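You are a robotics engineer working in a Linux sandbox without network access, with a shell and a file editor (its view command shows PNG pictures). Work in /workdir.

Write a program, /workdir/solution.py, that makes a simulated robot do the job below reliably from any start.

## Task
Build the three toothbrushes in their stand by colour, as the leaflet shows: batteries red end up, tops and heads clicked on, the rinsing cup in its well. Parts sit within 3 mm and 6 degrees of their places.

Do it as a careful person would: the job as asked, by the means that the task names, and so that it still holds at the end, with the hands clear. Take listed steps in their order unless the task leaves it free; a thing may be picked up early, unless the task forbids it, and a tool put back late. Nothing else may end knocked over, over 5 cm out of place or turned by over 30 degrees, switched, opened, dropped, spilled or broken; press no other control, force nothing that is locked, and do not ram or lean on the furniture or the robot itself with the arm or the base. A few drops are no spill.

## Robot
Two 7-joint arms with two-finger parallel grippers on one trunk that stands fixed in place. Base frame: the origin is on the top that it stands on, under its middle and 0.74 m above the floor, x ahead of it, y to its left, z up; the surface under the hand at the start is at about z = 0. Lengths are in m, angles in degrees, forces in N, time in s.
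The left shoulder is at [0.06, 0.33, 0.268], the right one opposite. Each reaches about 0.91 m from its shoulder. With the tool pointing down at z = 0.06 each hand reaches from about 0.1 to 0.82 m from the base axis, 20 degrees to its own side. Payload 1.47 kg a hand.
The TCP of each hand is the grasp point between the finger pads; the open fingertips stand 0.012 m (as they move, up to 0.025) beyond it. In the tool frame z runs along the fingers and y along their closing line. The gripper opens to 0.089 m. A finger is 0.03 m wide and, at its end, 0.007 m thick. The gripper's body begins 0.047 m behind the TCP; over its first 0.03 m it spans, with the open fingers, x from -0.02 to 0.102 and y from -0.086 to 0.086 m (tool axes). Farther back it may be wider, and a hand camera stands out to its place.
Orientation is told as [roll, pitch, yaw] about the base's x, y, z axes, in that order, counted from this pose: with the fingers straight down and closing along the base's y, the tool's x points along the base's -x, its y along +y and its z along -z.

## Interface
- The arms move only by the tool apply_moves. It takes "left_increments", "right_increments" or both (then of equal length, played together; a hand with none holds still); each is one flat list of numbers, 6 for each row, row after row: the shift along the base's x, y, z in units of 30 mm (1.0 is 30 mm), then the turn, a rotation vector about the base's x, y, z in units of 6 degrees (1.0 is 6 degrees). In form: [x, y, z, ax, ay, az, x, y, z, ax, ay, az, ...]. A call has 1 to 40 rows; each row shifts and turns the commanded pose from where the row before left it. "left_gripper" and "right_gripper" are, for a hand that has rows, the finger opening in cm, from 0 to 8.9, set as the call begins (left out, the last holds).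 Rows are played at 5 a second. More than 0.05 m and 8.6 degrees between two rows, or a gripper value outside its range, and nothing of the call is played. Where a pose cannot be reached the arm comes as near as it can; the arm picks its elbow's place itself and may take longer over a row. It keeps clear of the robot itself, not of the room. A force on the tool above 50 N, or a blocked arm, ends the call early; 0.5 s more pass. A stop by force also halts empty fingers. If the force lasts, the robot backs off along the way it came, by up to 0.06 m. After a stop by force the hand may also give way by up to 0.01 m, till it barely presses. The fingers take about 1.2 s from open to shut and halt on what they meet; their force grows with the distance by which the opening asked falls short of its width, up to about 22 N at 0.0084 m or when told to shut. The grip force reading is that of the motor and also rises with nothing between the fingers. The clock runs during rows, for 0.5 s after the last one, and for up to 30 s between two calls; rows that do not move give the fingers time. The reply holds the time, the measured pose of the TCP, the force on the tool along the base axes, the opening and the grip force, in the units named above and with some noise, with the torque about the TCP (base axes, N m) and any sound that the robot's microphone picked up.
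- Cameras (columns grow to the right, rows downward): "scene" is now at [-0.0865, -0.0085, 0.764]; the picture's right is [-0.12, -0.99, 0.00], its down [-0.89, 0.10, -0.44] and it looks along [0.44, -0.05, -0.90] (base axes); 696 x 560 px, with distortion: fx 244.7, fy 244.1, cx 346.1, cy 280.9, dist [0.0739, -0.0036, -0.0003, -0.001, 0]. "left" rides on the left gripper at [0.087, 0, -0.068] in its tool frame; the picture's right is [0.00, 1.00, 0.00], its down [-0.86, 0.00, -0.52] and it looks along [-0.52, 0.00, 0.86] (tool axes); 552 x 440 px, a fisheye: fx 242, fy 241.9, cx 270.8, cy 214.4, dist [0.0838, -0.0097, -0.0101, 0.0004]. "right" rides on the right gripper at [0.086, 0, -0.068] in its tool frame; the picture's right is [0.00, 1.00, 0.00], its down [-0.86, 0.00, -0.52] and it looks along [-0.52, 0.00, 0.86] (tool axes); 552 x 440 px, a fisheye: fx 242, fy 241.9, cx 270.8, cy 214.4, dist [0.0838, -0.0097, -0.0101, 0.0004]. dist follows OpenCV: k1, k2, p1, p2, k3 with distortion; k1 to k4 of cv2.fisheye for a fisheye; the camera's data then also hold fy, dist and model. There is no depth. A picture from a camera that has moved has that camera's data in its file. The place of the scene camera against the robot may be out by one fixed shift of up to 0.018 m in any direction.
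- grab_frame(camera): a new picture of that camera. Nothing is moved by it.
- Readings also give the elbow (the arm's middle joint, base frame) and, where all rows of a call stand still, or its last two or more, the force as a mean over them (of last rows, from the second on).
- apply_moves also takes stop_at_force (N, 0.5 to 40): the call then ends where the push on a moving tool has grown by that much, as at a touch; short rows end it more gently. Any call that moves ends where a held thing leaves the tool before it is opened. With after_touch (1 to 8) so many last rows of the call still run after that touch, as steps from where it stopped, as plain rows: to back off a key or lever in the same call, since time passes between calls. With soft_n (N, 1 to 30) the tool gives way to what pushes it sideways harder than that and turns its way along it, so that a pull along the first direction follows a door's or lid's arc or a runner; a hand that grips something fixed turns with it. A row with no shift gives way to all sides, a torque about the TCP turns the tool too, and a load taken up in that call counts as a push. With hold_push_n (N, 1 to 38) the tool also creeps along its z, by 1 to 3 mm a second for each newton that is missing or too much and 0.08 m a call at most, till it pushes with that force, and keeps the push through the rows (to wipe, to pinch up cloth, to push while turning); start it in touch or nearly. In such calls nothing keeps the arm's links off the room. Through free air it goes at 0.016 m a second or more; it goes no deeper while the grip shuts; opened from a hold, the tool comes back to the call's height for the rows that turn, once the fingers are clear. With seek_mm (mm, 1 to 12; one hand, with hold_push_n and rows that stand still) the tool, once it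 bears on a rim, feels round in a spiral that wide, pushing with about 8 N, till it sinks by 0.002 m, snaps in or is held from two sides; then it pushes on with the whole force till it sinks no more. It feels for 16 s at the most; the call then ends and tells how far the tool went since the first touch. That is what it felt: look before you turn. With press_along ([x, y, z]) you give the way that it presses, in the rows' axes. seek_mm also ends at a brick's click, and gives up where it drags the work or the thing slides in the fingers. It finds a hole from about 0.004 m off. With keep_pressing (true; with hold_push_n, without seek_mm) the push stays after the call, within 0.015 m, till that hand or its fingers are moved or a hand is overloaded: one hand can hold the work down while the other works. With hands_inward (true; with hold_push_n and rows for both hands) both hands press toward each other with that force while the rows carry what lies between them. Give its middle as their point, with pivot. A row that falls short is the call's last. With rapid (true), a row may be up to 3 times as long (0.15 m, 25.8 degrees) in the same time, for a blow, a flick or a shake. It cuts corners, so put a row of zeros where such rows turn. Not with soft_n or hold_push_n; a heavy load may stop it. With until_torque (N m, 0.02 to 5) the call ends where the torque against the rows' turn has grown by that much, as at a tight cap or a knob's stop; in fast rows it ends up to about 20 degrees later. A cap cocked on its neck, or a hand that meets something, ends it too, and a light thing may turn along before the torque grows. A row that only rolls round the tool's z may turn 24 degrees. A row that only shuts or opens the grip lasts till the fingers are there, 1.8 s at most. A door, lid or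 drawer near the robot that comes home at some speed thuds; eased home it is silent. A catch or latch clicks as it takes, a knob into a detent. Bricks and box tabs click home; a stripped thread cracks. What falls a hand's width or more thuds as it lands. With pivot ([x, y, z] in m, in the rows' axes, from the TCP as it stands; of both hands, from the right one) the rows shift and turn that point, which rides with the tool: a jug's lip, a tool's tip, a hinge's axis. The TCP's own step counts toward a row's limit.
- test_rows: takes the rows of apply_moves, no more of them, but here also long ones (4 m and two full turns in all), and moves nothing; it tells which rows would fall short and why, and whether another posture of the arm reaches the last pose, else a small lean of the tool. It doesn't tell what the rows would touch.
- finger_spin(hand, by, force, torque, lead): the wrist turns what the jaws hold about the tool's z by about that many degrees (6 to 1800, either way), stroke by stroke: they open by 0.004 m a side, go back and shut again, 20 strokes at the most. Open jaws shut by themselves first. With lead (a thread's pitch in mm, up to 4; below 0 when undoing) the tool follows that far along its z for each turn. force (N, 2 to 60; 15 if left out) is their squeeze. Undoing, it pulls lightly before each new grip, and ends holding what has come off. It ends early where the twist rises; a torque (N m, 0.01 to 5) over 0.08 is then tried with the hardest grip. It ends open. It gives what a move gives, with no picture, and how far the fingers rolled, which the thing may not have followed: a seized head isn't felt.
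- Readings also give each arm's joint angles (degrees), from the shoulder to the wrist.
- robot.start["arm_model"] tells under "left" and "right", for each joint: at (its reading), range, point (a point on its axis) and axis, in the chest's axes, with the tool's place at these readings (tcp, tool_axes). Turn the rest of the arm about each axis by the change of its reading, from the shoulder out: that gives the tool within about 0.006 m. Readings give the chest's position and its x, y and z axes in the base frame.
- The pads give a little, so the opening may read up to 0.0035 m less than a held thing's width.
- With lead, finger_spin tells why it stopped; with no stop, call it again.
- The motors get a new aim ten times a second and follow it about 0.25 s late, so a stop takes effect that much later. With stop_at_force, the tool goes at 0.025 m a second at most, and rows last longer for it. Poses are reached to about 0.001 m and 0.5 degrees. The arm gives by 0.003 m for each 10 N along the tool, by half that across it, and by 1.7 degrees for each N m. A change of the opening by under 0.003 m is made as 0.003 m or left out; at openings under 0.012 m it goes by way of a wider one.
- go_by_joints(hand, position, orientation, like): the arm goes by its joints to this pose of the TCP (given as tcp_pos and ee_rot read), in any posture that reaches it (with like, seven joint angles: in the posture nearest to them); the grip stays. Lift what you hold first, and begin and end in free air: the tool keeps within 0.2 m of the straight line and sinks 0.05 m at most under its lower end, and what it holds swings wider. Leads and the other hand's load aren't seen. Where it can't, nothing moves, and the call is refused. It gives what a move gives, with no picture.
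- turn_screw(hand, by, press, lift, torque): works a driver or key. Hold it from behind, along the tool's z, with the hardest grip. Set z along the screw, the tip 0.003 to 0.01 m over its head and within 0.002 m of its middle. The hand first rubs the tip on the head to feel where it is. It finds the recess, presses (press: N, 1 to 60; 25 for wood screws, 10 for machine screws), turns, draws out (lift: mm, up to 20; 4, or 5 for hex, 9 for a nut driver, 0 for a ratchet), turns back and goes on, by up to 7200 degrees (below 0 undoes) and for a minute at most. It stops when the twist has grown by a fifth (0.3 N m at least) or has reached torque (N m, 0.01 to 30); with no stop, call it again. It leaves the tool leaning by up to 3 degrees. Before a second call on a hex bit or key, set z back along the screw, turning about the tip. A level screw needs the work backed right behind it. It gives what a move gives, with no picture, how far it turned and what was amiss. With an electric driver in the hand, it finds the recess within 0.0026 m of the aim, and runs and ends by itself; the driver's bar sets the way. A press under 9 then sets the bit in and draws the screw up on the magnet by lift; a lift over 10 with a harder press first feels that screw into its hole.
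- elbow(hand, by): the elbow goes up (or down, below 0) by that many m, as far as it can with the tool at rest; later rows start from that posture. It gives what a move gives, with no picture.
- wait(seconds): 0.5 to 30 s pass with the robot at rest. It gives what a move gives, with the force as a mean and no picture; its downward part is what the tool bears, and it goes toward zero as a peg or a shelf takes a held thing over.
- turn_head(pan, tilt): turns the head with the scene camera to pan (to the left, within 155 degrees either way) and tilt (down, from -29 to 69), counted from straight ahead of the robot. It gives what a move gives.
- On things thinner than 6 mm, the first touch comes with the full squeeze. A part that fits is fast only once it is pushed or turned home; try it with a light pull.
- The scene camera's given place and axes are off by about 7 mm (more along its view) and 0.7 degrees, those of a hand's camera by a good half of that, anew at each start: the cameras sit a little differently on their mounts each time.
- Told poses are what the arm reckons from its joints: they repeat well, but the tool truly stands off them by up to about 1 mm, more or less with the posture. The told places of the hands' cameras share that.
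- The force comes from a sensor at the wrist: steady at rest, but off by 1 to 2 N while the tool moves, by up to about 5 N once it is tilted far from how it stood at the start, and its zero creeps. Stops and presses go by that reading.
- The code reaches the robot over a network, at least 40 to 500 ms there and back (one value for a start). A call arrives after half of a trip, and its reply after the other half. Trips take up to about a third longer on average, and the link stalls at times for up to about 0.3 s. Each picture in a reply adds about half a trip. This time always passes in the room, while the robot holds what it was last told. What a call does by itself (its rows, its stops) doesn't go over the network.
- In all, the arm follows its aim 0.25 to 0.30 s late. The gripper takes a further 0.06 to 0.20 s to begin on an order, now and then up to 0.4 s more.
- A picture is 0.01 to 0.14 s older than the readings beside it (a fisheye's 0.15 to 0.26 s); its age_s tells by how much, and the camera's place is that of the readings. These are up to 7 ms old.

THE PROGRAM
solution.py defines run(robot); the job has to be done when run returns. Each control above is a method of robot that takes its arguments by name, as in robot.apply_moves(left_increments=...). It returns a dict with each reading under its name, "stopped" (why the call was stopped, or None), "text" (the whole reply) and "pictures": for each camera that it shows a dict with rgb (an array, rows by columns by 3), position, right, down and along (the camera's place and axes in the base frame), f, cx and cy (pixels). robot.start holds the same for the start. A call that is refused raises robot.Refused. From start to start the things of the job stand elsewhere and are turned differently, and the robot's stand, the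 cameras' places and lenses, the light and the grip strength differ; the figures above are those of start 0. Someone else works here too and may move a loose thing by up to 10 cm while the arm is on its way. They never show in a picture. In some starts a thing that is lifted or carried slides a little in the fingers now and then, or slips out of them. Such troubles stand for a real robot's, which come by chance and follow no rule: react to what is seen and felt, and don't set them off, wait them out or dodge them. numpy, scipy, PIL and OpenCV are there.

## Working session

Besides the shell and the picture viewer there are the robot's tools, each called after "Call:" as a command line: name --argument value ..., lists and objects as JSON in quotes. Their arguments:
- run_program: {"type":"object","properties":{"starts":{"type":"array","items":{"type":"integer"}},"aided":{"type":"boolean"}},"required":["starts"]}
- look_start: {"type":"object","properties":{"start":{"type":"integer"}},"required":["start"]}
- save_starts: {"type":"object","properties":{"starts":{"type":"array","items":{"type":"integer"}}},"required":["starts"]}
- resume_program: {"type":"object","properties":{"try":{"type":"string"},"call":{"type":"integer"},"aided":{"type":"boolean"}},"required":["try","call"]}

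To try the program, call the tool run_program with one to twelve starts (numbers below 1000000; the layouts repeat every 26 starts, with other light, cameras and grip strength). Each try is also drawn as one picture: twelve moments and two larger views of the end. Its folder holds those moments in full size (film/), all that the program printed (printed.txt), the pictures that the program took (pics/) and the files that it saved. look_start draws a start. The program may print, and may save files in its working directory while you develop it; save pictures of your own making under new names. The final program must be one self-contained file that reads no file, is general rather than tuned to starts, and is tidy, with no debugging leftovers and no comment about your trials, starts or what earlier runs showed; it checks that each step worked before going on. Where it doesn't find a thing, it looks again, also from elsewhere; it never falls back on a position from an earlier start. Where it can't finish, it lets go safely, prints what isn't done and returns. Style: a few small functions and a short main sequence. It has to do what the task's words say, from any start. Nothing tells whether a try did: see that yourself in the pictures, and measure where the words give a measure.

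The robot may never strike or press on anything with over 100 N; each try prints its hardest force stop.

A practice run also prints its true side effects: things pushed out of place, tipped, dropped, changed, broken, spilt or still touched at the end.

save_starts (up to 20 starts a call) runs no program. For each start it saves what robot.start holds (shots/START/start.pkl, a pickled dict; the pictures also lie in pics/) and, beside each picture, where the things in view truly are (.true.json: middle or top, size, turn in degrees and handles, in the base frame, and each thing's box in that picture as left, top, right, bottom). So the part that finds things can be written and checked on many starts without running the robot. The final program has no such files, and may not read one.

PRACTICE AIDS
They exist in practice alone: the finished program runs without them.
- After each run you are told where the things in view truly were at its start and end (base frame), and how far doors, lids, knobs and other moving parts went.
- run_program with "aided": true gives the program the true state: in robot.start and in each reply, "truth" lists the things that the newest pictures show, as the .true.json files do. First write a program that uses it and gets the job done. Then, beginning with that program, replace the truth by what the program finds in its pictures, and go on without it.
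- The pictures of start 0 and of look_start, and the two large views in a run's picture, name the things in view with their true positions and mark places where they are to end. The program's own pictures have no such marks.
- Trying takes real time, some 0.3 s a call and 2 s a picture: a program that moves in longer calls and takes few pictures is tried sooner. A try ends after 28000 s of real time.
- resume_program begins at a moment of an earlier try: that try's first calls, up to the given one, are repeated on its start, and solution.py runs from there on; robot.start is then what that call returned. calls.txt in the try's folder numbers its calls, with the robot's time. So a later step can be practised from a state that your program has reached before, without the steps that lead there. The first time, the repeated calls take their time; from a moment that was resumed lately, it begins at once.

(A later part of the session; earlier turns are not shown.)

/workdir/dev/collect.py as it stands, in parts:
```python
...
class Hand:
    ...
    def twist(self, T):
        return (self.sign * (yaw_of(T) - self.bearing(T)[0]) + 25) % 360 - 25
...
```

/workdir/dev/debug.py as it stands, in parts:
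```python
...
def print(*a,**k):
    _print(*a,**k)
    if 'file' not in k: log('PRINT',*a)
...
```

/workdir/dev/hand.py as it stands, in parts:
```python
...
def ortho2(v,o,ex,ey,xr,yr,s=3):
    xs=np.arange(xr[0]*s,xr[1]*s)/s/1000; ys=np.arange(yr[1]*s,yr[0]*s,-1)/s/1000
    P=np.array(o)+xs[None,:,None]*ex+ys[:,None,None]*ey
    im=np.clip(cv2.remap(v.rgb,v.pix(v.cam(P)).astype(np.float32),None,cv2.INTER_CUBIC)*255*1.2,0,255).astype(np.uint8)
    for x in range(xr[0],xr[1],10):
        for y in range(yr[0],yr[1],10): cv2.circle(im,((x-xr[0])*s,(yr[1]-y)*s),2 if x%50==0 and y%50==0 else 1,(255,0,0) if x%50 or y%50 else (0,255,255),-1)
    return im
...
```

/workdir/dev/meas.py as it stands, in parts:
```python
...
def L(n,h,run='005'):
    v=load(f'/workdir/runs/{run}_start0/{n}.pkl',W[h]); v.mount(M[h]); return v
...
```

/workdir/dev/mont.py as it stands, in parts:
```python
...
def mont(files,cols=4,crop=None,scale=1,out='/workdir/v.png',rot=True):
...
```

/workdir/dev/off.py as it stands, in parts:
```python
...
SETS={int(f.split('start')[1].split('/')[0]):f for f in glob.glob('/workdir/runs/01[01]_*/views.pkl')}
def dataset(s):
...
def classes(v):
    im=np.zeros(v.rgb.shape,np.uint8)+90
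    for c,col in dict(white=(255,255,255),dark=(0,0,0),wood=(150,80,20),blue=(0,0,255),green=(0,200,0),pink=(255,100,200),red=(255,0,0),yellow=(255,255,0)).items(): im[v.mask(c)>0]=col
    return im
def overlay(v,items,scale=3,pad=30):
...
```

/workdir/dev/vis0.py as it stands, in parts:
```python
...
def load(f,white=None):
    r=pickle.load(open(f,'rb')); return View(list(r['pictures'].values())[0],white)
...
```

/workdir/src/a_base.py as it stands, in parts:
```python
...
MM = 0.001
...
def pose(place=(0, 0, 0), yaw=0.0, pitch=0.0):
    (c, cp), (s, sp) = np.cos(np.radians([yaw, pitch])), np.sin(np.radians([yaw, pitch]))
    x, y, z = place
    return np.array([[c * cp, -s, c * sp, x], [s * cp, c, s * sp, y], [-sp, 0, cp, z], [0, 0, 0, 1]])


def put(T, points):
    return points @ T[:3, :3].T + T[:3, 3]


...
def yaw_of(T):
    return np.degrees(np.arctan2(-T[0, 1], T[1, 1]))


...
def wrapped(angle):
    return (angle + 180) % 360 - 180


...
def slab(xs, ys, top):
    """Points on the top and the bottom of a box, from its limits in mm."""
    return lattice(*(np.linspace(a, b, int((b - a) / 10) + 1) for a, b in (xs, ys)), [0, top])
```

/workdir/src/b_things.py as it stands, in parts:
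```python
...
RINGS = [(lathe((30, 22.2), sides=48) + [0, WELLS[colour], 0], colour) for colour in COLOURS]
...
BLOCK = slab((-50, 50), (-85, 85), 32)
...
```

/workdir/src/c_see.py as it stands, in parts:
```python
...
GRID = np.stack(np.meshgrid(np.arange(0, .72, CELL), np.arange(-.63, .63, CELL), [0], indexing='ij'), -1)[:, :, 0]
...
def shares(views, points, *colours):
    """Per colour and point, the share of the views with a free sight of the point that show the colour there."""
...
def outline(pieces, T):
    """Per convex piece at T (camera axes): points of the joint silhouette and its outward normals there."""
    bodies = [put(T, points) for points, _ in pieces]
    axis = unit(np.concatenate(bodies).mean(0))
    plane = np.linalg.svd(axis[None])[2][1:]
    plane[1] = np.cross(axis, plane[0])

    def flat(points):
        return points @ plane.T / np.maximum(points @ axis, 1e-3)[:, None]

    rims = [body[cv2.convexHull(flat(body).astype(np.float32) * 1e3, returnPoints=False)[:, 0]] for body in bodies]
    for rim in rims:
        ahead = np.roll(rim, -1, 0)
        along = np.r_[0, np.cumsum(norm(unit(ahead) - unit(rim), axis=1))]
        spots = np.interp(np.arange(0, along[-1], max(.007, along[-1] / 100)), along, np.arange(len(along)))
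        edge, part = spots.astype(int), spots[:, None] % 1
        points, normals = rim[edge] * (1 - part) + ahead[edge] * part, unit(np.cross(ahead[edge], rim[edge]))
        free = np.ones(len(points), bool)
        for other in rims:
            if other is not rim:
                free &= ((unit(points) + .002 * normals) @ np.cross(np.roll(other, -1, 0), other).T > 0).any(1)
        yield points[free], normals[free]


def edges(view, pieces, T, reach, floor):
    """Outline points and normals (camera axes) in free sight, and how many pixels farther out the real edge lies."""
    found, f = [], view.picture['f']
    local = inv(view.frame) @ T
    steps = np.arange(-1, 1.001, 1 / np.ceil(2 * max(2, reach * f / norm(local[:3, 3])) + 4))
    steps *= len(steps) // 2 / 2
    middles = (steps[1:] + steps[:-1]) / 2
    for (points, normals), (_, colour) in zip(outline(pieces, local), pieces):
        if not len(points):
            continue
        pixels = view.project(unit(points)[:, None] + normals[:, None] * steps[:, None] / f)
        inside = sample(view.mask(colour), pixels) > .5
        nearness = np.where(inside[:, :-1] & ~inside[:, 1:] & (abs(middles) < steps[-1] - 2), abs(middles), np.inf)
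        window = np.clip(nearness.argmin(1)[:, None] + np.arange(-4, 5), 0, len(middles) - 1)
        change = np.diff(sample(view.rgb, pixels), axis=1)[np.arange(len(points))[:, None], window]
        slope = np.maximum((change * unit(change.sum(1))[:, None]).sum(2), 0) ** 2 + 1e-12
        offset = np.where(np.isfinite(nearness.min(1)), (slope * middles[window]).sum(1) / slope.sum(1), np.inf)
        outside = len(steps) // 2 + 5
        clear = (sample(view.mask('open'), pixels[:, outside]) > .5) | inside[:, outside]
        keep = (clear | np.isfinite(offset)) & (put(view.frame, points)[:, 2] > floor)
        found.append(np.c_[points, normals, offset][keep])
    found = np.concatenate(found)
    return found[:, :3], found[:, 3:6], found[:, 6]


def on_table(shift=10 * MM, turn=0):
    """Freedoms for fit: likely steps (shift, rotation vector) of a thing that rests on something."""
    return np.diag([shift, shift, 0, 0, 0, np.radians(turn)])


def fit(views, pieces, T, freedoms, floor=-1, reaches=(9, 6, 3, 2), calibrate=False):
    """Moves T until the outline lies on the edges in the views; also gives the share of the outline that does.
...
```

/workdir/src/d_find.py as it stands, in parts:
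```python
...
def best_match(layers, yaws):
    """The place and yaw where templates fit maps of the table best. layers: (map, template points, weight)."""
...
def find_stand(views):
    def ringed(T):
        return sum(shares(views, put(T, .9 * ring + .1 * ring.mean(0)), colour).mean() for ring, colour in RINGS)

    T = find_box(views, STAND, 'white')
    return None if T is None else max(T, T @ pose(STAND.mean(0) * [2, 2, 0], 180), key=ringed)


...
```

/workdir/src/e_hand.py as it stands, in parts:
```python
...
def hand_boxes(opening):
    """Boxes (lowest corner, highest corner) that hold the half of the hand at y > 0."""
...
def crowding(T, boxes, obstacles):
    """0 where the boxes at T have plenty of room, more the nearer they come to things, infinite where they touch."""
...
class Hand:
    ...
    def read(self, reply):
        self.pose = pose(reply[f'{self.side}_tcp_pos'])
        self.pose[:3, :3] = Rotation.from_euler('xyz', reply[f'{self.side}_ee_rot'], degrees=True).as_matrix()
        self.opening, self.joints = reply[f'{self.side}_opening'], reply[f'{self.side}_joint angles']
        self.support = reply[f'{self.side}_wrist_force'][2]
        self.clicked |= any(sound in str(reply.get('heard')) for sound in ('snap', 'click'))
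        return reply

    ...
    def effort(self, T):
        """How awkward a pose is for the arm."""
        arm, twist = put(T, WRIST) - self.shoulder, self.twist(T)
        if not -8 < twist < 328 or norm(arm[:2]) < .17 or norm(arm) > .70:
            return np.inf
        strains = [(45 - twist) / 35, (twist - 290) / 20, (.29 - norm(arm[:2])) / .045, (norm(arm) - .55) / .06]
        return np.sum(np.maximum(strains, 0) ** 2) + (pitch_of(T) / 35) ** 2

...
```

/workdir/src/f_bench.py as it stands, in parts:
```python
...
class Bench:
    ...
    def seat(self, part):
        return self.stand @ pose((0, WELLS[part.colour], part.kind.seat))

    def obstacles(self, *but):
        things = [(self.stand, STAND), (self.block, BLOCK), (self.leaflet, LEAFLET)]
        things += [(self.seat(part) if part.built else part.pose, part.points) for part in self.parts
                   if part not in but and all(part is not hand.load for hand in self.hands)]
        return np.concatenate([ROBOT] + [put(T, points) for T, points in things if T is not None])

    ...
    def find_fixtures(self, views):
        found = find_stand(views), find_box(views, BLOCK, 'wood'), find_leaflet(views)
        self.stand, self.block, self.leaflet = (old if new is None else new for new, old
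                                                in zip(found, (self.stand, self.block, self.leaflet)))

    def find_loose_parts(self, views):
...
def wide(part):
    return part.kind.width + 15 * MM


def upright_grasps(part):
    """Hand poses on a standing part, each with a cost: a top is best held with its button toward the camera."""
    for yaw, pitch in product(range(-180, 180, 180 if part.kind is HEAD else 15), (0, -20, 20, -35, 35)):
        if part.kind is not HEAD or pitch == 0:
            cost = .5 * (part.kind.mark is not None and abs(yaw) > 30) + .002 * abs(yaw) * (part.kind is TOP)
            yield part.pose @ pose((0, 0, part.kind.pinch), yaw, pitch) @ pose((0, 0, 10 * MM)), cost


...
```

```bash
cd /workdir; cat dev/debug.py dev/off.py dev/t6.py dev/mont.py lay.py build.sh; ls runs
```

```text
# ================= development only
import pickle, time
LOG=open('log.txt','w'); TRUTH={}; NOW={'t':0,'n':0,'pic':0}; RECORD=[]
def log(*a): print(f"{NOW['t']:6.1f} #{NOW['n']}",*a,file=LOG,flush=True)
def f1(v,k=1e3): return '('+' '.join(f'{x*k:.1f}' for x in np.ravel(v))+')'
class Spy:
    def __init__(s,r): s._r=r; s.start=r.start; s.Refused=r.Refused
    def __getattr__(s,name):
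        def call(**kw):
            NOW['n']+=1
            try: r=getattr(s._r,name)(**kw)
            except s.Refused as e: log('REFUSED',name,str(e)[:200]); raise
            NOW['t']=r.get('t',NOW['t'])
            if r.get('truth'): TRUTH['now']=r['truth']
            if name=='grab_frame': NOW['pic']=NOW['n']
            if name=='test_rows':
                if 'every row is in reach' not in r['text']: log('   test:',r['text'][:170].replace('\n',' '))
            elif name!='grab_frame':
                odd=[l for l in r['text'].split('\n') if not l.startswith(('left_','right_','chest','head','t:','left joints','right joints','truth'))]
                if odd and not (kw.get('stop_at_force') and len(odd)==1 and 'grown' in odd[0]): log('   txt:',' | '.join(odd)[:230])
                for h in('left','right'):
                    if r[h+'_elbow'][2]<.36 and (h+'_increments' in kw): log('   elbow',h,r[h+'_elbow'],np.round(r[h+'_joint angles']))
            return r
        return call
NAME={'grip':'brush grip','top':'motor top','head':'brush head','cup':'cup','battery':'battery'}
def true_of(part,T):
    c=put(T,np.array([0,0,part.kind.length/2]))
    L=[t for t in TRUTH.get('now',[]) if NAME[part.kind.name] in t['name'] and (part.kind in(BATTERY,CUP) or part.colour in t['name'])]
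    if not L: return '',None
    t=min(L,key=lambda t:norm(c-t['centre'])); e=np.array(t['centre'])-c
    if part.kind is HEAD: e=e+T[:3,0]*.0025
    y=f" dyaw {wrapped(t['yaw']+90-yaw_of(T)):.0f}" if part.kind.mark is not None and upright(T) else ''
    return f"true-est {f1(e)} tilt {t['tilt']}{y}",e
def DEBUG_plan(part,cost,hand,hold,T):
    a,b=part.pose@inv(hold),T@inv(hold)
    log(f'PLAN {part} {hand.side} cost {cost:.1f} from {f1(a[:3,3],1e2)} tw {hand.twist(a):.0f} p {pitch_of(a):.0f} to {f1(b[:3,3],1e2)} tw {hand.twist(b):.0f} p {pitch_of(b):.0f}')
def DEBUG_seen(hand,part,T,score,face=None):
    log(f'  seen {part} {score:.2f}',f1(T[:3,3]),true_of(part,T)[0],*([f'face {wrapped(yaw_of(face[0])-yaw_of(T)):.1f} {face[1]:.2f}'] if face and part.kind.mark is not None else []))
    RECORD.append(dict(tag='seen',pic=NOW['pic'],kind=part.kind.name,colour=part.colour,T=T,truth=TRUTH.get('now')))
def DEBUG_held(hand,tag,view):
    T=hand.pose@hand.hold; s,e=true_of(hand.load,T)
    log(f'  held {tag} o {hand.opening*1e3:.1f}',s,'in hand',f1(e@hand.pose[:3,:3]) if e is not None else '')
    RECORD.append(dict(tag=tag,pic=NOW['pic'],kind=hand.load.kind.name,colour=hand.load.colour,T=T,hand=hand.pose,hold=hand.hold.copy(),truth=TRUTH.get('now')))
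def DEBUG_stand(bench,T,score,T2,rings):
    log(f'  stand box {score:.2f}',f1((T-bench.stand)[:2,3]),f'{wrapped(yaw_of(T)-yaw_of(bench.stand)):.1f} rings {rings:.2f}',f1((T2-bench.stand)[:2,3]),f'{wrapped(yaw_of(T2)-yaw_of(bench.stand)):.1f}')
    RECORD.append(dict(tag='stand',pic=NOW['pic'],T=T2,truth=TRUTH.get('now')))
def DEBUG_foot(hand,tag):
    log(f'  {tag} foot {f1((hand.pose@hand.hold)[:3,3])} Fz {hand.support} o {hand.opening*1e3:.1f} clicked {hand.clicked}')
_run=run; _Bench=Bench; _print=print; BENCH=[]
def Bench(robot): BENCH.append(_Bench(robot)); return BENCH[-1]
def print(*a,**k):
    _print(*a,**k)
    if 'file' not in k: log('PRINT',*a)
def run(robot):
    t=time.process_time()
    try: _run(Spy(robot))
    finally:
        log('cpu',round(time.process_time()-t)); b=BENCH[-1]
        pickle.dump(dict(record=RECORD,mounts={h.side:h.mount for h in b.hands},stand=b.stand),open('record.pkl','wb'))
import sys,pickle,glob,time,json
sys.path[:0]=['/workdir','/workdir/dev']
import numpy as np,cv2
from mont import mont
np.set_printoptions(suppress=True,linewidth=220,precision=2)
import os
exec(''.join(open(f).read() for f in sorted(glob.glob('/workdir/src/*.py'))))
SETS={int(f.split('start')[1].split('/')[0]):f for f in glob.glob('/workdir/runs/01[01]_*/views.pkl')}
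def dataset(s):
    o=pickle.load(open(SETS[s],'rb')); M={'left':np.eye(4),'right':np.eye(4)}
    V=[]
    for x in o:
        v=View(x['pic'],M[x['side']]); v.side=x['side']; v.tag=x['tag']; V.append(v)
    T={}
    for x in o:
        for t in x['truth']: T[(t['name'],tuple(t['centre']))]=t
    return V,list(T.values())
def u8(v): return np.clip(v.rgb*255,0,255).astype(np.uint8)
def classes(v):
    im=np.zeros(v.rgb.shape,np.uint8)+90
    for c,col in dict(white=(255,255,255),dark=(0,0,0),wood=(150,80,20),blue=(0,0,255),green=(0,200,0),pink=(255,100,200),red=(255,0,0),yellow=(255,255,0)).items(): im[v.mask(c)>0]=col
    return im
def overlay(v,items,scale=3,pad=30):
    im=cv2.resize(u8(v),None,fx=scale,fy=scale,interpolation=cv2.INTER_CUBIC); U=[]
    for pieces,T in items:
        for P,N in outline(pieces,inv(v.frame)@T):
            if not len(P): continue
            uv=(v.project(P)+.5)*scale-.5; U.append(uv)
            for u in uv: cv2.circle(im,(int(round(u[0])),int(round(u[1]))),1,(255,255,255),-1)
    U=np.concatenate(U); a=np.maximum(U.min(0)-pad,0).astype(int); b=(U.max(0)+pad).astype(int)
    return im[a[1]:b[1],a[0]:b[0]]
def true_stand(T):
    st=[t for t in T if 'stand' in t['name']][0]
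    return pose(np.array([*st['centre'][:2],0])+pose(yaw=st['yaw'])[:3,:3]@[-.0368,.0044,0],st['yaw']+90)
from off import *
import off
off.DEBUG_plan=lambda part,cost,hand,hold,T: print(f'   {part} {hand.side} cost {cost:.1f} tw {hand.twist(part.pose@inv(hold)):.0f} p {pitch_of(inv(hold)@np.eye(4)) if 0 else pitch_of(part.pose@inv(hold)):.0f} -> tw {hand.twist(T@inv(hold)):.0f} p {pitch_of(T@inv(hold)):.0f}',T[:2,3])
class Rb:
    Refused=KeyError
    def __init__(s,n): s.start=pickle.load(open(f'/workdir/shots/{n}/start.pkl','rb'))
    def test_rows(s,**k): return {'text':'every row is in reach'}
for s in (1,9):
    V,T=dataset(s); S=[v for v in V if v.tag=='survey']; b=Bench(Rb(s)); t=time.time()
    b.find_fixtures(S)
    for side in('left','right'): fit([v for v in V if v.side==side],RINGS,b.stand,on_table(turn=5),reaches=(12,9,6,3,2,2),calibrate=True)
    b.find_fixtures(S); b.find_loose_parts(S); print(s,time.time()-t,yaw_of(b.block)-90,[t['yaw'] for t in T if 'block' in t['name']],[yaw_of(p.pose)-90 for p in b.parts[9:12]])
    off.take=lambda *a:None
    def sd(bench,hand,T): cur.pose=T
    off.set_down=sd
    def ins(bench,hand,T): cur.built=True
    off.insert=ins
    for cur in b.parts:
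        t=time.time(); finish(b,cur); print('      %.1f s'%(time.time()-t))
import sys
from PIL import Image, ImageDraw
def mont(files,cols=4,crop=None,scale=1,out='/workdir/v.png',rot=True):
    ims=[]
    for f in files:
        m=Image.open(f).convert('RGB') if isinstance(f,str) else Image.fromarray(f)
        if rot: m=m.rotate(180)
        if crop: m=m.crop(crop)
        m=m.resize((int(m.width*scale),int(m.height*scale)),Image.BICUBIC)
        if isinstance(f,str): ImageDraw.Draw(m).text((3,3),f[-22:],fill=(255,255,0))
        ims.append(m)
    w,h=max(m.width for m in ims),max(m.height for m in ims)
    W=Image.new('RGB',(w*cols,h*((len(ims)+cols-1)//cols)))
    for i,m in enumerate(ims): W.paste(m,((i%cols)*w,(i//cols)*h))
    W.save(out)
if __name__=='__main__':
    mont(sys.argv[3:],int(sys.argv[1]),None,float(sys.argv[2]))
import json,glob,numpy as np,cv2,pickle
from PIL import Image
def truth(s):
    out={}
    for c in ('scene','left','right'):
        for t in json.load(open(f'shots/{s}/pics/000_{c}.true.json'))['things']:
            out[(t['name'],tuple(t['centre']))]=t
    return list(out.values())
if __name__=='__main__':
  tiles=[]
  for s in range(26):
    T=truth(s)
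    d=pickle.load(open(f'shots/{s}/start.pkl','rb'))
    print(s,len(T),d['left_tcp_pos'],d['right_tcp_pos'],d['head pan, tilt'])
    im=np.full((330,500,3),255,np.uint8)
    P=lambda x,y:(int(250-y*400),int(320-x*400))
    for t in T:
        n=t['name'];c=t['centre'];sz=t['size'];a=np.radians(t['yaw'])
        col=(255,0,0) if 'battery' in n else (0,0,255) if 'blue' in n else (0,160,0) if 'green' in n else (255,100,200) if 'pink' in n else (0,0,0)
        if 'top' in n: sz=[0.074,0.03]
        R=np.array([[np.cos(a),-np.sin(a)],[np.sin(a),np.cos(a)]])
        pts=[P(*(np.array(c[:2])+R@np.array([i*sz[0]/2,j*sz[1]/2]))) for i,j in((1,1),(1,-1),(-1,-1),(-1,1))]
        cv2.polylines(im,[np.array(pts)],True,col,1)
        cv2.line(im,P(*c[:2]),P(*(np.array(c[:2])+R@np.array([sz[0]/2,0]))),col,1)
    for y in(.33,-.33): cv2.circle(im,P(.06,y),25,(0,0,0),1)
    cv2.putText(im,str(s),(5,20),0,.7,(0,0,0))
    cv2.rectangle(im,(0,0),(499,329),(0,0,0))
    tiles.append(im)
  tiles+= [tiles[0]*0]*2
  Image.fromarray(np.vstack([np.hstack(tiles[i*4:i*4+4]) for i in range(4)])).save('lay_a.png')
  Image.fromarray(np.vstack([np.hstack(tiles[i*4:i*4+4]) for i in range(4,7)])).save('lay_b.png')
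  import collections
  D=collections.defaultdict(list)
  for s in range(26):
    for t in truth(s): D[t['name']].append(t['centre']+t['size']+[t['yaw'],t['tilt']])
  np.set_printoptions(suppress=True,linewidth=200)
  for k,v in D.items(): v=np.array(v); print(k,len(v),v.min(0),v.max(0))
#!/bin/bash
cd /workdir; cat src/*.py dev/debug.py > solution.py; python3 -m py_compile solution.py; date
002_start1
004_start0
005_start0
006_start0
007_start0
008_start0
009_start0
010_start1
010_start2
011_start13
011_start21
011_start4
011_start6
011_start7
011_start9
```

```bash
cd /workdir; python3 - <<'E'
import re
p='src/c_see.py'; s=open(p).read()
s=s.replace("""        spots = np.interp(np.arange(0, along[-1], max(.007, along[-1] / 100)), along, np.arange(len(along)))
""","""        count = int(np.clip(along[-1] / .007, 4, 100))
        spots = np.interp(np.linspace(0, along[-1], count, endpoint=False), along, np.arange(len(along)))
""")
s=s.replace("""    found, f = [], view.picture['f']
""","""    found, f = [np.zeros((0, 7))], view.picture['f']
""")
open(p,'w').write(s)
E
cd dev; time python3 t6.py
```

```text
1 11.250510454177856 87.33187809524179 [-93.0] [np.float64(-92.66812190475824), np.float64(-92.66812190475822), np.float64(-92.6681219047582)]
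   blue grip right cost 0.0 tw 204 p -0 -> tw 202 p -0 [0.24 0.02]
      0.5 s
   pink grip left cost 0.0 tw 146 p -0 -> tw 149 p -0 [ 0.25 -0.04]
      0.6 s
   green grip left cost 0.0 tw 167 p -0 -> tw 166 p -0 [ 0.26 -0.09]
      0.7 s
   blue battery (red end up) right cost 0.0 tw 160 p -0 -> tw 157 p -0 [0.24 0.02]
      0.6 s
   pink battery (red end up) left cost 0.7 tw 171 p 20 -> tw 178 p 20 [ 0.25 -0.04]
      0.3 s
   green battery (red end up) right cost 1.8 tw 182 p -20 -> tw 175 p -20 [ 0.26 -0.09]
      0.3 s
   blue top left cost 3.4 tw 211 p -0 -> tw 229 p -0 [0.35 0.25]
   blue top right cost 3.9 tw 231 p 55 -> tw 291 p -39 [0.32 0.24]
   blue top left cost 0.2 tw 49 p -0 -> tw 71 p -0 [0.24 0.02]
      2.2 s
   pink top left cost 4.2 tw 212 p -35 -> tw 55 p 59 [0.28 0.16]
   pink top left cost 0.9 tw 248 p -0 -> tw 134 p -0 [ 0.25 -0.04]
      1.5 s
   green top left cost 3.8 tw 89 p 55 -> tw 73 p -39 [0.44 0.2 ]
   green top left cost 0.9 tw 49 p -0 -> tw 166 p -0 [ 0.26 -0.09]
      1.7 s
no hand can take the blue head to its place; looking againTraceback (most recent call last):
  File "/workdir/dev/t6.py", line 19, in <module>
    t=time.time(); finish(b,cur); print('      %.1f s'%(time.time()-t))
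                   ~~~~~~^^^^^^^
  File "<string>", line 947, in finish
  File "<string>", line 935, in recover
  File "<string>", line 562, in play
AttributeError: 'Rb' object has no attribute 'apply_moves'

real	0m20.231s
user	0m20.301s
sys	0m0.236s
```

```bash
cd /workdir/dev; cat > t7.py <<'E'
from off import *
import off
class Rb:
    Refused=KeyError
    def __init__(s,n): s.start=pickle.load(open(f'/workdir/shots/{n}/start.pkl','rb'))
    def test_rows(s,**k): return {'text':'every row is in reach'}
s=1
V,T=dataset(s); S=[v for v in V if v.tag=='survey']; b=Bench(Rb(s)); t=time.time()
b.find_fixtures(S);b.find_loose_parts(S)
for p in b.parts[:9]: p.built=True
for p in b.parts[9:12]:
    print(p,p.pose[:3,3],put(inv(b.block),p.pose[:3,3])*1e3)
    for g,c in upright_grasps(p):
        print([round(h.effort(g),1) for h in b.hands],[round(h.twist(g)) for h in b.hands],crowding(g,hand_boxes(wide(p)),b.obstacles(p)))
        e=b.seat(p)@inv(p.pose)@g
        print('  end',[round(h.effort(e),1) for h in b.hands],[round(h.twist(e)) for h in b.hands],crowding(e,hand_boxes(wide(p)),b.obstacles(p)))
print([t for t in T if 'head' in t['name']])
E
python3 t7.py; ls ../runs/009_start0 ../runs/008_start0; cat hand.py; sed -n 1,62p collect.py
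```

```text
../runs/008_start0:
calls.txt
cup_in.pkl
cup_in.png
film
film.png
head_in.pkl
head_in.png
head_on.pkl
head_on.png
held_cup.pkl
held_cup.png
held_head.pkl
held_head.png
held_top.pkl
held_top.png
over_cup.pkl
over_cup.png
over_head.pkl
over_head.png
over_top.pkl
over_top.png
pics
pre_head.pkl
pre_head.png
printed.txt
solution.py
top_on.pkl
top_on.png

../runs/009_start0:
calls.txt
cup_in.pkl
cup_in.png
film
film.png
held_cup.pkl
held_cup.png
over_cup.pkl
over_cup.png
pics
pole.pkl
pole.png
pre_cup.pkl
pre_cup.png
printed.txt
solution.py
from meas import *
def ortho2(v,o,ex,ey,xr,yr,s=3):
    xs=np.arange(xr[0]*s,xr[1]*s)/s/1000; ys=np.arange(yr[1]*s,yr[0]*s,-1)/s/1000
    P=np.array(o)+xs[None,:,None]*ex+ys[:,None,None]*ey
    im=np.clip(cv2.remap(v.rgb,v.pix(v.cam(P)).astype(np.float32),None,cv2.INTER_CUBIC)*255*1.2,0,255).astype(np.uint8)
    for x in range(xr[0],xr[1],10):
        for y in range(yr[0],yr[1],10): cv2.circle(im,((x-xr[0])*s,(yr[1]-y)*s),2 if x%50==0 and y%50==0 else 1,(255,0,0) if x%50 or y%50 else (0,255,255),-1)
    return im
X,Z=np.array([1.,0,0]),np.array([0,0,1.])
mont([ortho2(L(n,'right','007'),[.3295,.3404,.12],X,Z,(-100,120),(-40,230)) for n in('front8.9','hback','front3','front0','hside')]+[ortho2(L('front0','right','007'),[.06,.33,.0],unit(np.array([.29,.27,0])),Z,(-110,110),(-10,260))],3,rot=False)
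import pickle
class Hand:
    def __init__(self, robot, side):
        self.robot, self.side = robot, side
        self.sign = 1 if side == 'left' else -1
        self.shoulder = np.array([0.06, 0.33 * self.sign])
        self.read(robot.start); self.aim = self.pose
    def read(self, reply):
        self.reply = reply
        self.pose = pose(reply[f'{self.side}_tcp_pos'])
        self.pose[:3, :3] = Rotation.from_euler('xyz', reply[f'{self.side}_ee_rot'], degrees=True).as_matrix()
        self.opening = reply[f'{self.side}_opening']
    def bearing(self, T):
        x, y = put(T, np.array([0, 0, .247]))[:2] - self.shoulder
        return np.degrees(np.arctan2(y, x)), np.hypot(x, y)
    def twist(self, T):
        return (self.sign * (yaw_of(T) - self.bearing(T)[0]) + 25) % 360 - 25
    def across(self, A, B):
        yaws = [self.bearing(T)[0] + self.sign * self.twist(T) for T in (A, B)]
        ends = np.array([[*T[:3, 3], yaw, pitch_of(T)] for T, yaw in zip((A, B), yaws)])
        count = int(np.ceil(max(distance(A, B) / .08, abs(ends[1, 3:] - ends[0, 3:]).max() / 40, 1)))
        nearest = min(.28, *norm(ends[:, :2] - self.shoulder, axis=1))
        path = []
        for q in np.linspace(*ends, count + 1)[1:]:
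            out = q[:2] - self.shoulder
            path.append(pose((*(self.shoulder + out * max(1, nearest / norm(out))), q[2]), *q[3:]))
        return path
    def play(self, path, **opt):
        rows = []
        for A, B in zip([self.aim] + path, path):
            s = step_between(A, B); n = int(np.ceil(max(norm(s[:3]) / .04, np.degrees(norm(s[3:])) / 8, 1)))
            rows += [np.r_[s[:3] / .03, np.degrees(s[3:]) / 6] / n] * n
        for i in range(0, len(rows), 40):
            self.read(self.robot.apply_moves(**{self.side + '_increments': np.ravel(rows[i:i + 40]).tolist()}, **opt))
        self.aim = path[-1]
        if distance(self.aim, self.pose) > .004: print('SHORT', self.side, self.aim[:3, 3].round(3), self.pose[:3, 3]); self.aim = self.pose
    def go(self, T): self.play(self.across(self.aim, T))
    def look(self, out, tag):
        self.read(self.robot.wait(seconds=.5))
        r = self.robot.grab_frame(camera=self.side)
        p = r['pictures'][self.side]
        out.append(dict(side=self.side, tag=tag, pic=p, pose=self.pose, opening=self.opening, truth=r.get('truth'), joints=self.reply[self.side + '_joint angles'], elbow=self.reply[self.side + '_elbow']))
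def run(robot):
    L, R = Hand(robot, 'left'), Hand(robot, 'right')
    out = []
    st = [t for t in robot.start['truth'] if 'stand' in t['name']][0]
    c = np.array(st['centre']) + pose(yaw=st['yaw'])[:3, :3] @ [-.0368, .0044, 0]
    for h in (R, L):
        h.play([raised(h.aim, max(0, .3 - h.aim[2, 3]))])
        h.go(pose((.33, .46 * h.sign, .3), 30 * h.sign + 25 * h.sign))
    for h in (L, R):
        s = h.sign
        for x, y, yaw in ((.34, .36, 30), (.36, .06, 0), (.36, .14, 130), (.32, .42, 190)):
            h.go(pose((x, y * s, .28), yaw * s)); h.look(out, 'survey')
        for tw, z, back in ((230, .2, 0), (140, .14, .03), (50, .14, -.03), (50, .22, .05)):
            az = h.bearing(pose(c))[0]
            T = pose((c[0], c[1], z), az + s * tw) @ pose((back, 0, 0))
            h.go(T); h.look(out, 'cal')
        h.play([raised(h.aim, .08)])
        h.go(pose((.3, .52 * s, .3), 120 * s))
    pickle.dump(out, open('views.pkl', 'wb'))
    print([round(o['elbow'][2], 2) for o in out])Traceback (most recent call last):
  File "/workdir/dev/t7.py", line 12, in <module>
    print(p,p.pose[:3,3],put(inv(b.block),p.pose[:3,3])*1e3)
            ~~~~~~^^^^^^
TypeError: 'NoneType' object is not subscriptable
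```

```bash
cd /workdir/dev; python3 - <<'E'
s=open('t7.py').read()
s=s.replace("b.find_fixtures(S);b.find_loose_parts(S)","""b.find_fixtures(S)
for side in('left','right'): fit([v for v in V if v.side==side],RINGS,b.stand,on_table(turn=5),reaches=(12,9,6,3,2,2),calibrate=True)
b.find_fixtures(S);b.find_loose_parts(S)""")
open('t7.py','w').write(s)
E
python3 t7.py
```

```text
blue head [ 0.45 -0.31  0.02] [-27.19  15.51  18.  ]
[inf, np.float64(0.0)] [236, 186] inf
  end [np.float64(0.0), np.float64(0.0)] [251, 232] 0.21692499440814683
[inf, np.float64(1.3)] [56, 6] inf
  end [np.float64(0.0), np.float64(0.0)] [71, 52] 0.21692499440814683
pink head [ 0.44 -0.36  0.02] [-26.48  65.29  18.  ]
[inf, np.float64(0.0)] [238, 178] inf
  end [np.float64(0.0), np.float64(0.0)] [254, 226] 0.2169249944081457
[inf, np.float64(1.8)] [58, -2] inf
  end [np.float64(0.0), np.float64(0.0)] [74, 46] 0.2169249944081457
green head [ 0.45 -0.26  0.02] [-27.52 -34.07  18.  ]
[inf, np.float64(0.0)] [234, 193] inf
  end [np.float64(0.0), np.float64(0.0)] [256, 219] 0.2169249944081485
[inf, np.float64(0.8)] [54, 13] inf
  end [np.float64(0.0), np.float64(0.0)] [76, 39] 0.2169249944081485
[{'name': 'blue brush head', 'centre': [0.444, -0.309, 0.054], 'size': [0.015, 0.018, 0.073], 'yaw': -93.0, 'tilt': 0, 'foot_top_z': [0.018, 0.091]}, {'name': 'pink brush head', 'centre': [0.442, -0.359, 0.054], 'size': [0.015, 0.018, 0.073], 'yaw': -93.0, 'tilt': 0, 'foot_top_z': [0.018, 0.091]}, {'name': 'green brush head', 'centre': [0.447, -0.259, 0.054], 'size': [0.015, 0.018, 0.073], 'yaw': -93.0, 'tilt': 0, 'foot_top_z': [0.018, 0.091]}]
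```

```bash
cd /workdir/dev; cat >> t7.py <<'E'
print(b.block[:3,3],[t for t in T if 'block' in t['name']])
mont([overlay(v,[([(BLOCK,'wood')],b.block)]+[(p.pieces,p.pose) for p in b.parts[9:12]],scale=2) for v in S[4:8]],2)
E
python3 t7.py | tail -1; ls ../runs/008_start0/*.png
```

```text
[ 0.42 -0.29  0.  ] [{'name': 'parts block', 'centre': [0.418, -0.308, 0.016], 'size': [0.17, 0.1, 0.032], 'yaw': -93.0, 'tilt': 0, 'foot_top_z': [0.0, 0.032]}]
../runs/008_start0/cup_in.png
../runs/008_start0/film.png
../runs/008_start0/head_in.png
../runs/008_start0/head_on.png
../runs/008_start0/held_cup.png
../runs/008_start0/held_head.png
../runs/008_start0/held_top.png
../runs/008_start0/over_cup.png
../runs/008_start0/over_head.png
../runs/008_start0/over_top.png
../runs/008_start0/pre_head.png
../runs/008_start0/top_on.png
```

View /workdir/v.png

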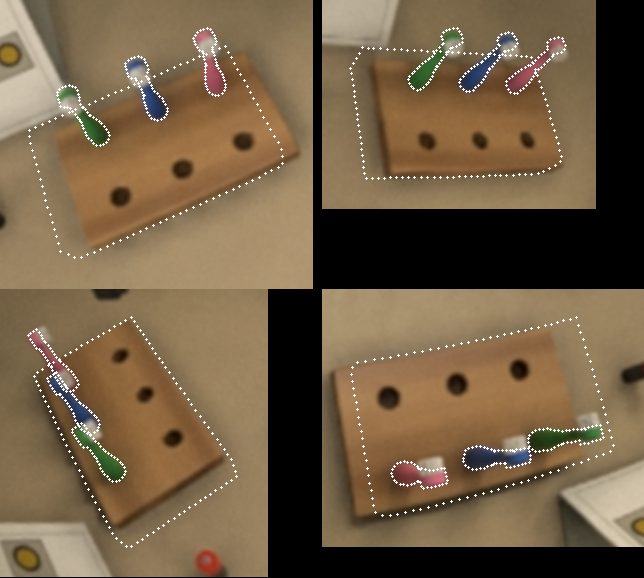

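```bash
cd /workdir/dev; cat >> t7.py <<'E'
chart,=shares(S,GRID+[0,0,.032],'wood')
mont([classes(v) for v in S[4:8]]+[np.repeat((np.clip(chart,0,1)*255).astype(np.uint8)[...,None],3,2)],3,scale=.7)
E
python3 t7.py | tail -1
```

```text
[ 0.42 -0.29  0.  ] [{'name': 'parts block', 'centre': [0.418, -0.308, 0.016], 'size': [0.17, 0.1, 0.032], 'yaw': -93.0, 'tilt': 0, 'foot_top_z': [0.0, 0.032]}]
```

View /workdir/v.png

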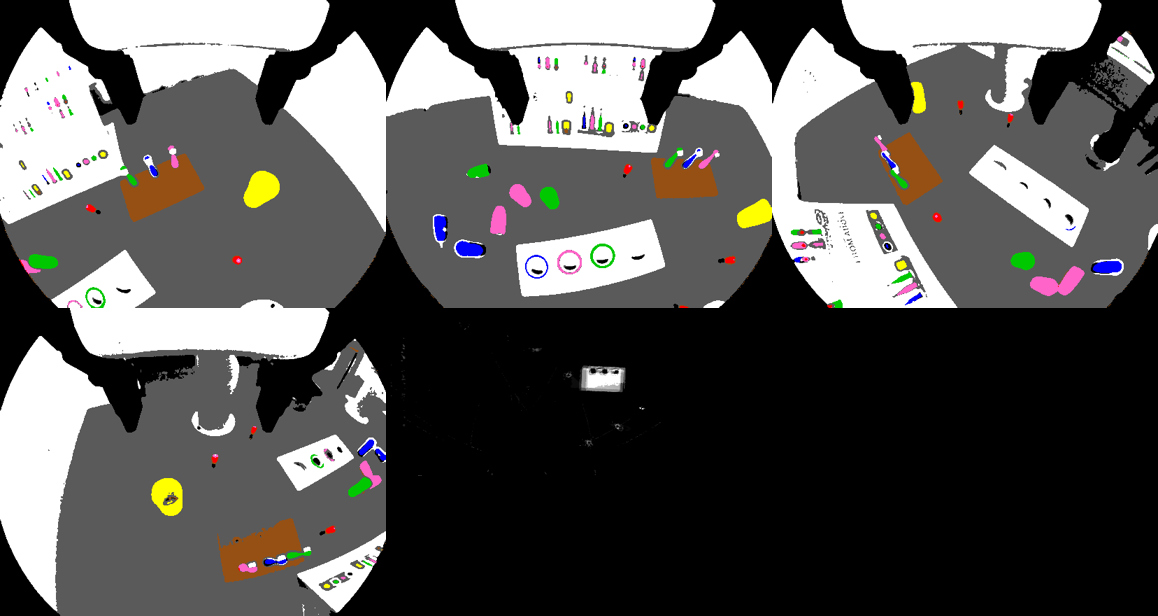

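```bash
cd /workdir/dev; cat > t8.py <<'E'
from off import *
for s in SETS:
    V,T=dataset(s); S=[v for v in V if v.tag=='survey']
    tb=[t for t in T if 'block' in t['name']][0]
    box=BLOCK
    chart, = shares(S, GRID + box.max(0) * [0, 0, 1], 'wood')
    outward = np.sign(box - box.mean(0))
    border = ((box == box.min(0)) | (box == box.max(0)))[:, :2].any(1)
    layers = [(chart, box, 1), (chart, (box - 5 * MM * outward)[border], 1), (chart, (box + 8 * MM * outward)[border], -1)]
    score, A = best_match(layers, range(0, 180, 3))
    B,m=fit(S, [(box, 'wood')], A, on_table(turn=3))
    print(s,score,(A[:2,3]-tb['centre'][:2])*1e3,wrapped(2*(yaw_of(A)-90-tb['yaw']))/2,(B[:2,3]-tb['centre'][:2])*1e3,wrapped(2*(yaw_of(B)-90-tb['yaw']))/2,m)
E
python3 t8.py
```

```text
21 1.1593275 [-6.  7.] -1.0 [-1.26  3.6 ] -0.19626478313762163 0.2648221343873518
6 1.2889798 [-3.  1.] 0.0 [-1.53  0.62] 0.7947574891033469 0.18
7 1.5400087 [-15.  15.] 0.0 [-13.85  11.62] 2.8944414683675177 0.1894273127753304
13 1.1701586 [-6. 12.] -1.0 [-2.41  5.32] -0.3476899397063562 0.2
2 1.1536267 [-7. 12.] 0.0 [-5.97  6.03] 0.6261138492380383 0.16666666666666666
4 1.2512084 [-11.  10.] 2.0 [-10.52   7.55] 0.0533840051219272 0.15598290598290598
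9 1.278143 [-9. -1.] 2.0 [-5.34 -2.83] -0.010325687028569064 0.18532818532818532
1 1.2861928 [-7.  5.] 0.0 [-8.89 -1.23] -0.12643281103169102 0.2318271119842829
```

```bash
cd /workdir/dev; cat > t8.py <<'E'
from off import *
s=1
V,T=dataset(s); S=[v for v in V if v.tag=='survey']
st=find_stand(S)
for side in('left','right'): fit([v for v in V if v.side==side],RINGS,st,on_table(turn=5),reaches=(12,9,6,3,2,2),calibrate=True)
tb=[t for t in T if 'block' in t['name']][0]
B=pose((*tb['centre'][:2],0),tb['yaw']+90)
mont([overlay(v,[([(BLOCK,'wood')],B)],scale=2) for v in S[4:8]],2)
for v in S[4:8]:
    P,N,o=edges(v,[(BLOCK,'wood')],B,.009,-1); print(len(P),np.round(o[::4],1))
E
python3 t8.py
```

```text
100 [ inf -1.8 -2.8 -2.5 -2.7 -1.5 -1.5 -1.3 -0.9 -1.  -3.5 -0.7 -2.3 -3.9 -3.8 -3.2 -3.1 -3.6 -5.2  inf -4.8  inf -5.1 -4.6 -4. ]
99 [-4.6  inf  inf -4.1  inf -2.9  inf  inf  inf  inf  inf  inf -1.1 -1.3 -0.9 -0.6 -0.7 -0.4 -3.1  inf -0.8 -0.6 -0.5 -0.6 -0.1]
99 [ inf -2.  -2.6 -2.4 -2.5 -2.4 -1.9 -3.4 -0.8 -0.7 -0.6 -0.4 -0.5 -0.4 -1.4 -1.3 -1.2 -1.2 -0.9 -1.1 -0.7  inf  inf  inf  inf]
99 [ inf  inf  inf  inf  inf -1.9 -1.4 -1.2 -1.3 -1.1 -1.1 -1.1 -1.4  0.2 -1.8 -1.4 -1.6  inf  inf  inf  inf  inf  inf -4.8 -3.6]
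```

View /workdir/v.png

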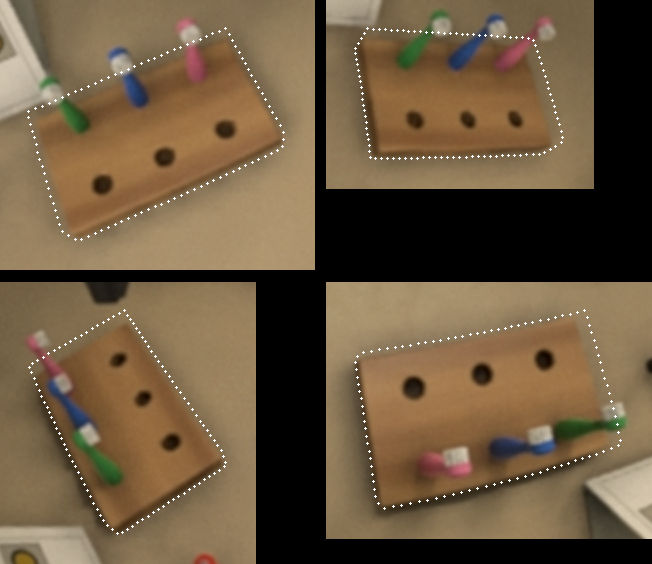

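```bash
cd /workdir/dev; cat > t8.py <<'E'
from off import *
D=[]
for s in SETS:
    V,T=dataset(s); S=[v for v in V if v.tag=='survey']
    st=find_stand(S)
    for side in('left','right'): fit([v for v in V if v.side==side],RINGS,st,on_table(turn=5),reaches=(12,9,6,3,2,2),calibrate=True)
    tb=[t for t in T if 'block' in t['name']][0]
    D.append((S,pose((*tb['centre'][:2],0),tb['yaw']+90),tb))
    if len(D)==4: break
for h,h0,i in [(32,32,0),(28,28,0),(24,24,0),(20,20,0),(32,26,6),(32,24,8),(32,20,8),(32,22,10),(32,16,12),(32,1,6),(32,1,8),(32,26,12),(32,22,16)]:
    box=np.r_[slab((-50,50),(-85,85),h0),slab((-50+i,50-i),(-85+i,85-i),h)]
    R=[fit(S,[(box,'wood')],B,on_table(turn=3)) for S,B,tb in D]
    print(h,h0,i,np.round([m for _,m in R],2),[ (r[0][:2,3]-d[1][:2,3])*1e3 for r,d in zip(R,D)])
E
python3 t8.py
```

```text
32 32 0 [0.34 0.36 0.54 0.39] [array([1.47, 0.76]), array([1.82, 0.57]), array([ 0.87, -0.7 ]), array([ 0.04, -1.26])]
28 28 0 [0.35 0.36 0.54 0.41] [array([1.39, 0.79]), array([1.66, 0.67]), array([ 0.86, -0.76]), array([-0.01, -1.28])]
24 24 0 [0.37 0.37 0.53 0.42] [array([1.29, 0.84]), array([1.43, 0.66]), array([ 0.84, -0.75]), array([-0.08, -1.28])]
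20 20 0 [0.51 0.42 0.64 0.51] [array([1.19, 0.92]), array([0.94, 1.05]), array([ 0.84, -0.02]), array([-0.25, -1.38])]
32 26 6 [0.36 0.38 0.53 0.41] [array([1.38, 0.77]), array([1.62, 0.69]), array([ 0.83, -0.76]), array([-0.04, -1.24])]
32 24 8 [0.37 0.36 0.54 0.41] [array([1.28, 0.84]), array([1.47, 0.71]), array([ 0.87, -0.77]), array([-0.09, -1.24])]
32 20 8 [0.47 0.42 0.55 0.5 ] [array([1.19, 0.52]), array([0.84, 0.95]), array([ 0.86, -0.5 ]), array([-0.23, -1.57])]
32 22 10 [0.42 0.39 0.55 0.42] [array([1.26, 0.78]), array([1.26, 0.8 ]), array([ 0.85, -0.67]), array([-0.11, -1.34])]
32 16 12 [0.67 0.61 0.7  0.75] [array([1.37, 0.89]), array([0.77, 1.09]), array([ 0.79, -0.35]), array([-0.23, -0.89])]
32 1 6 [0.49 0.48 0.54 0.53] [array([1.55, 0.31]), array([1.47, 0.91]), array([ 0.86, -0.58]), array([ 0.05, -1.57])]
32 1 8 [0.47 0.52 0.58 0.5 ] [array([1.58, 0.4 ]), array([1.47, 1.06]), array([ 0.82, -0.62]), array([ 0.11, -1.41])]
32 26 12 [0.36 0.38 0.53 0.41] [array([1.29, 0.81]), array([1.59, 0.67]), array([ 0.84, -0.71]), array([-0.06, -1.23])]
32 22 16 [0.42 0.38 0.55 0.43] [array([1.27, 0.9 ]), array([1.27, 0.78]), array([ 0.86, -0.58]), array([-0.15, -1.37])]
```

```bash
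cd /workdir/dev; sed -i 's/^for h,h0,i in .*/for h,h0,i in [(32,16,12),(32,16,16),(32,14,12),(32,12,12),(32,12,16),(32,14,18),(32,10,14),(32,8,12),(16,16,0),(14,14,0),(12,12,0),(10,10,0)]:/' t8.py; python3 t8.py | cut -c1-40; cd ..; python3 dev/mont.py 2 1 runs/008_start0/pre_head.png runs/008_start0/held_head.png
```

```text
32 16 12 [0.67 0.61 0.7  0.75] [array([1
32 16 16 [0.76 0.64 0.76 0.76] [array([1
32 14 12 [0.68 0.64 0.69 0.76] [array([1
32 12 12 [0.68 0.63 0.7  0.75] [array([1
32 12 16 [0.7  0.63 0.72 0.75] [array([1
32 14 18 [0.75 0.67 0.82 0.8 ] [array([1
32 10 14 [0.66 0.59 0.66 0.71] [array([1
32 8 12 [0.6  0.6  0.67 0.7 ] [array([1.
16 16 0 [0.76 0.65 0.82 0.79] [array([1.
14 14 0 [0.73 0.69 0.8  0.79] [array([1.
12 12 0 [0.64 0.6  0.68 0.69] [array([1.
10 10 0 [0.56 0.54 0.6  0.61] [array([2.
```

View /workdir/v.png

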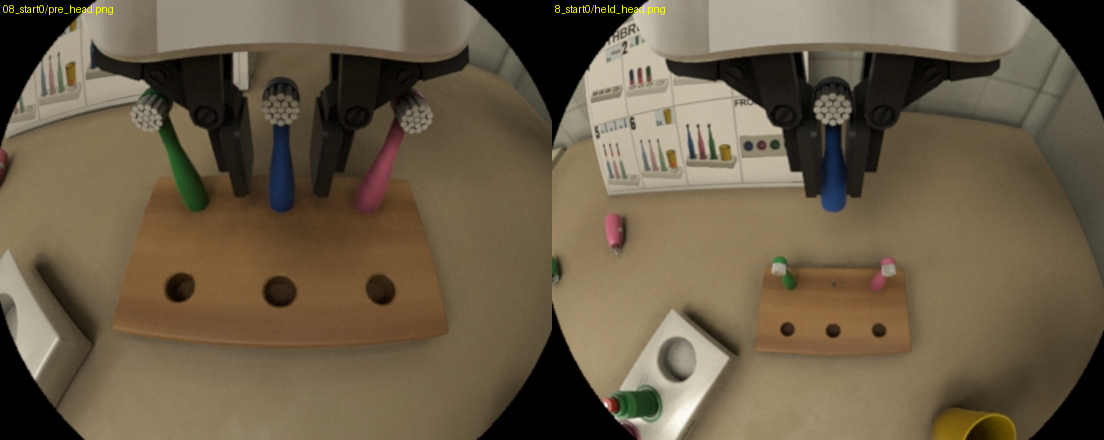

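```bash
cd /workdir/dev; cat > hand2.py <<'E'
from meas import *
exec(open('hand.py').read().split('X,Z=')[0])
import off
X,Z=np.array([1.,0,0]),np.array([0,0,1.])
ims=[]
for n,o in (('front3',.03),('front8.9',.089),('front0',0.)):
    s=4
    im=ortho2(L(n,'right','007'),[.3295,.3404,.12],X,Z,(-100,10),(-30,100),s=s)
    for a,b in off.hand_boxes(o)*1e3:
        cv2.rectangle(im,(int((-b[1]+100)*s),int((100-b[2])*s)),(int((-a[1]+100)*s),int((100-a[2])*s)),(0,255,0),1)
    ims.append(im)
mont(ims,3,rot=False)
E
python3 hand2.py
```

```text
(no output)
```

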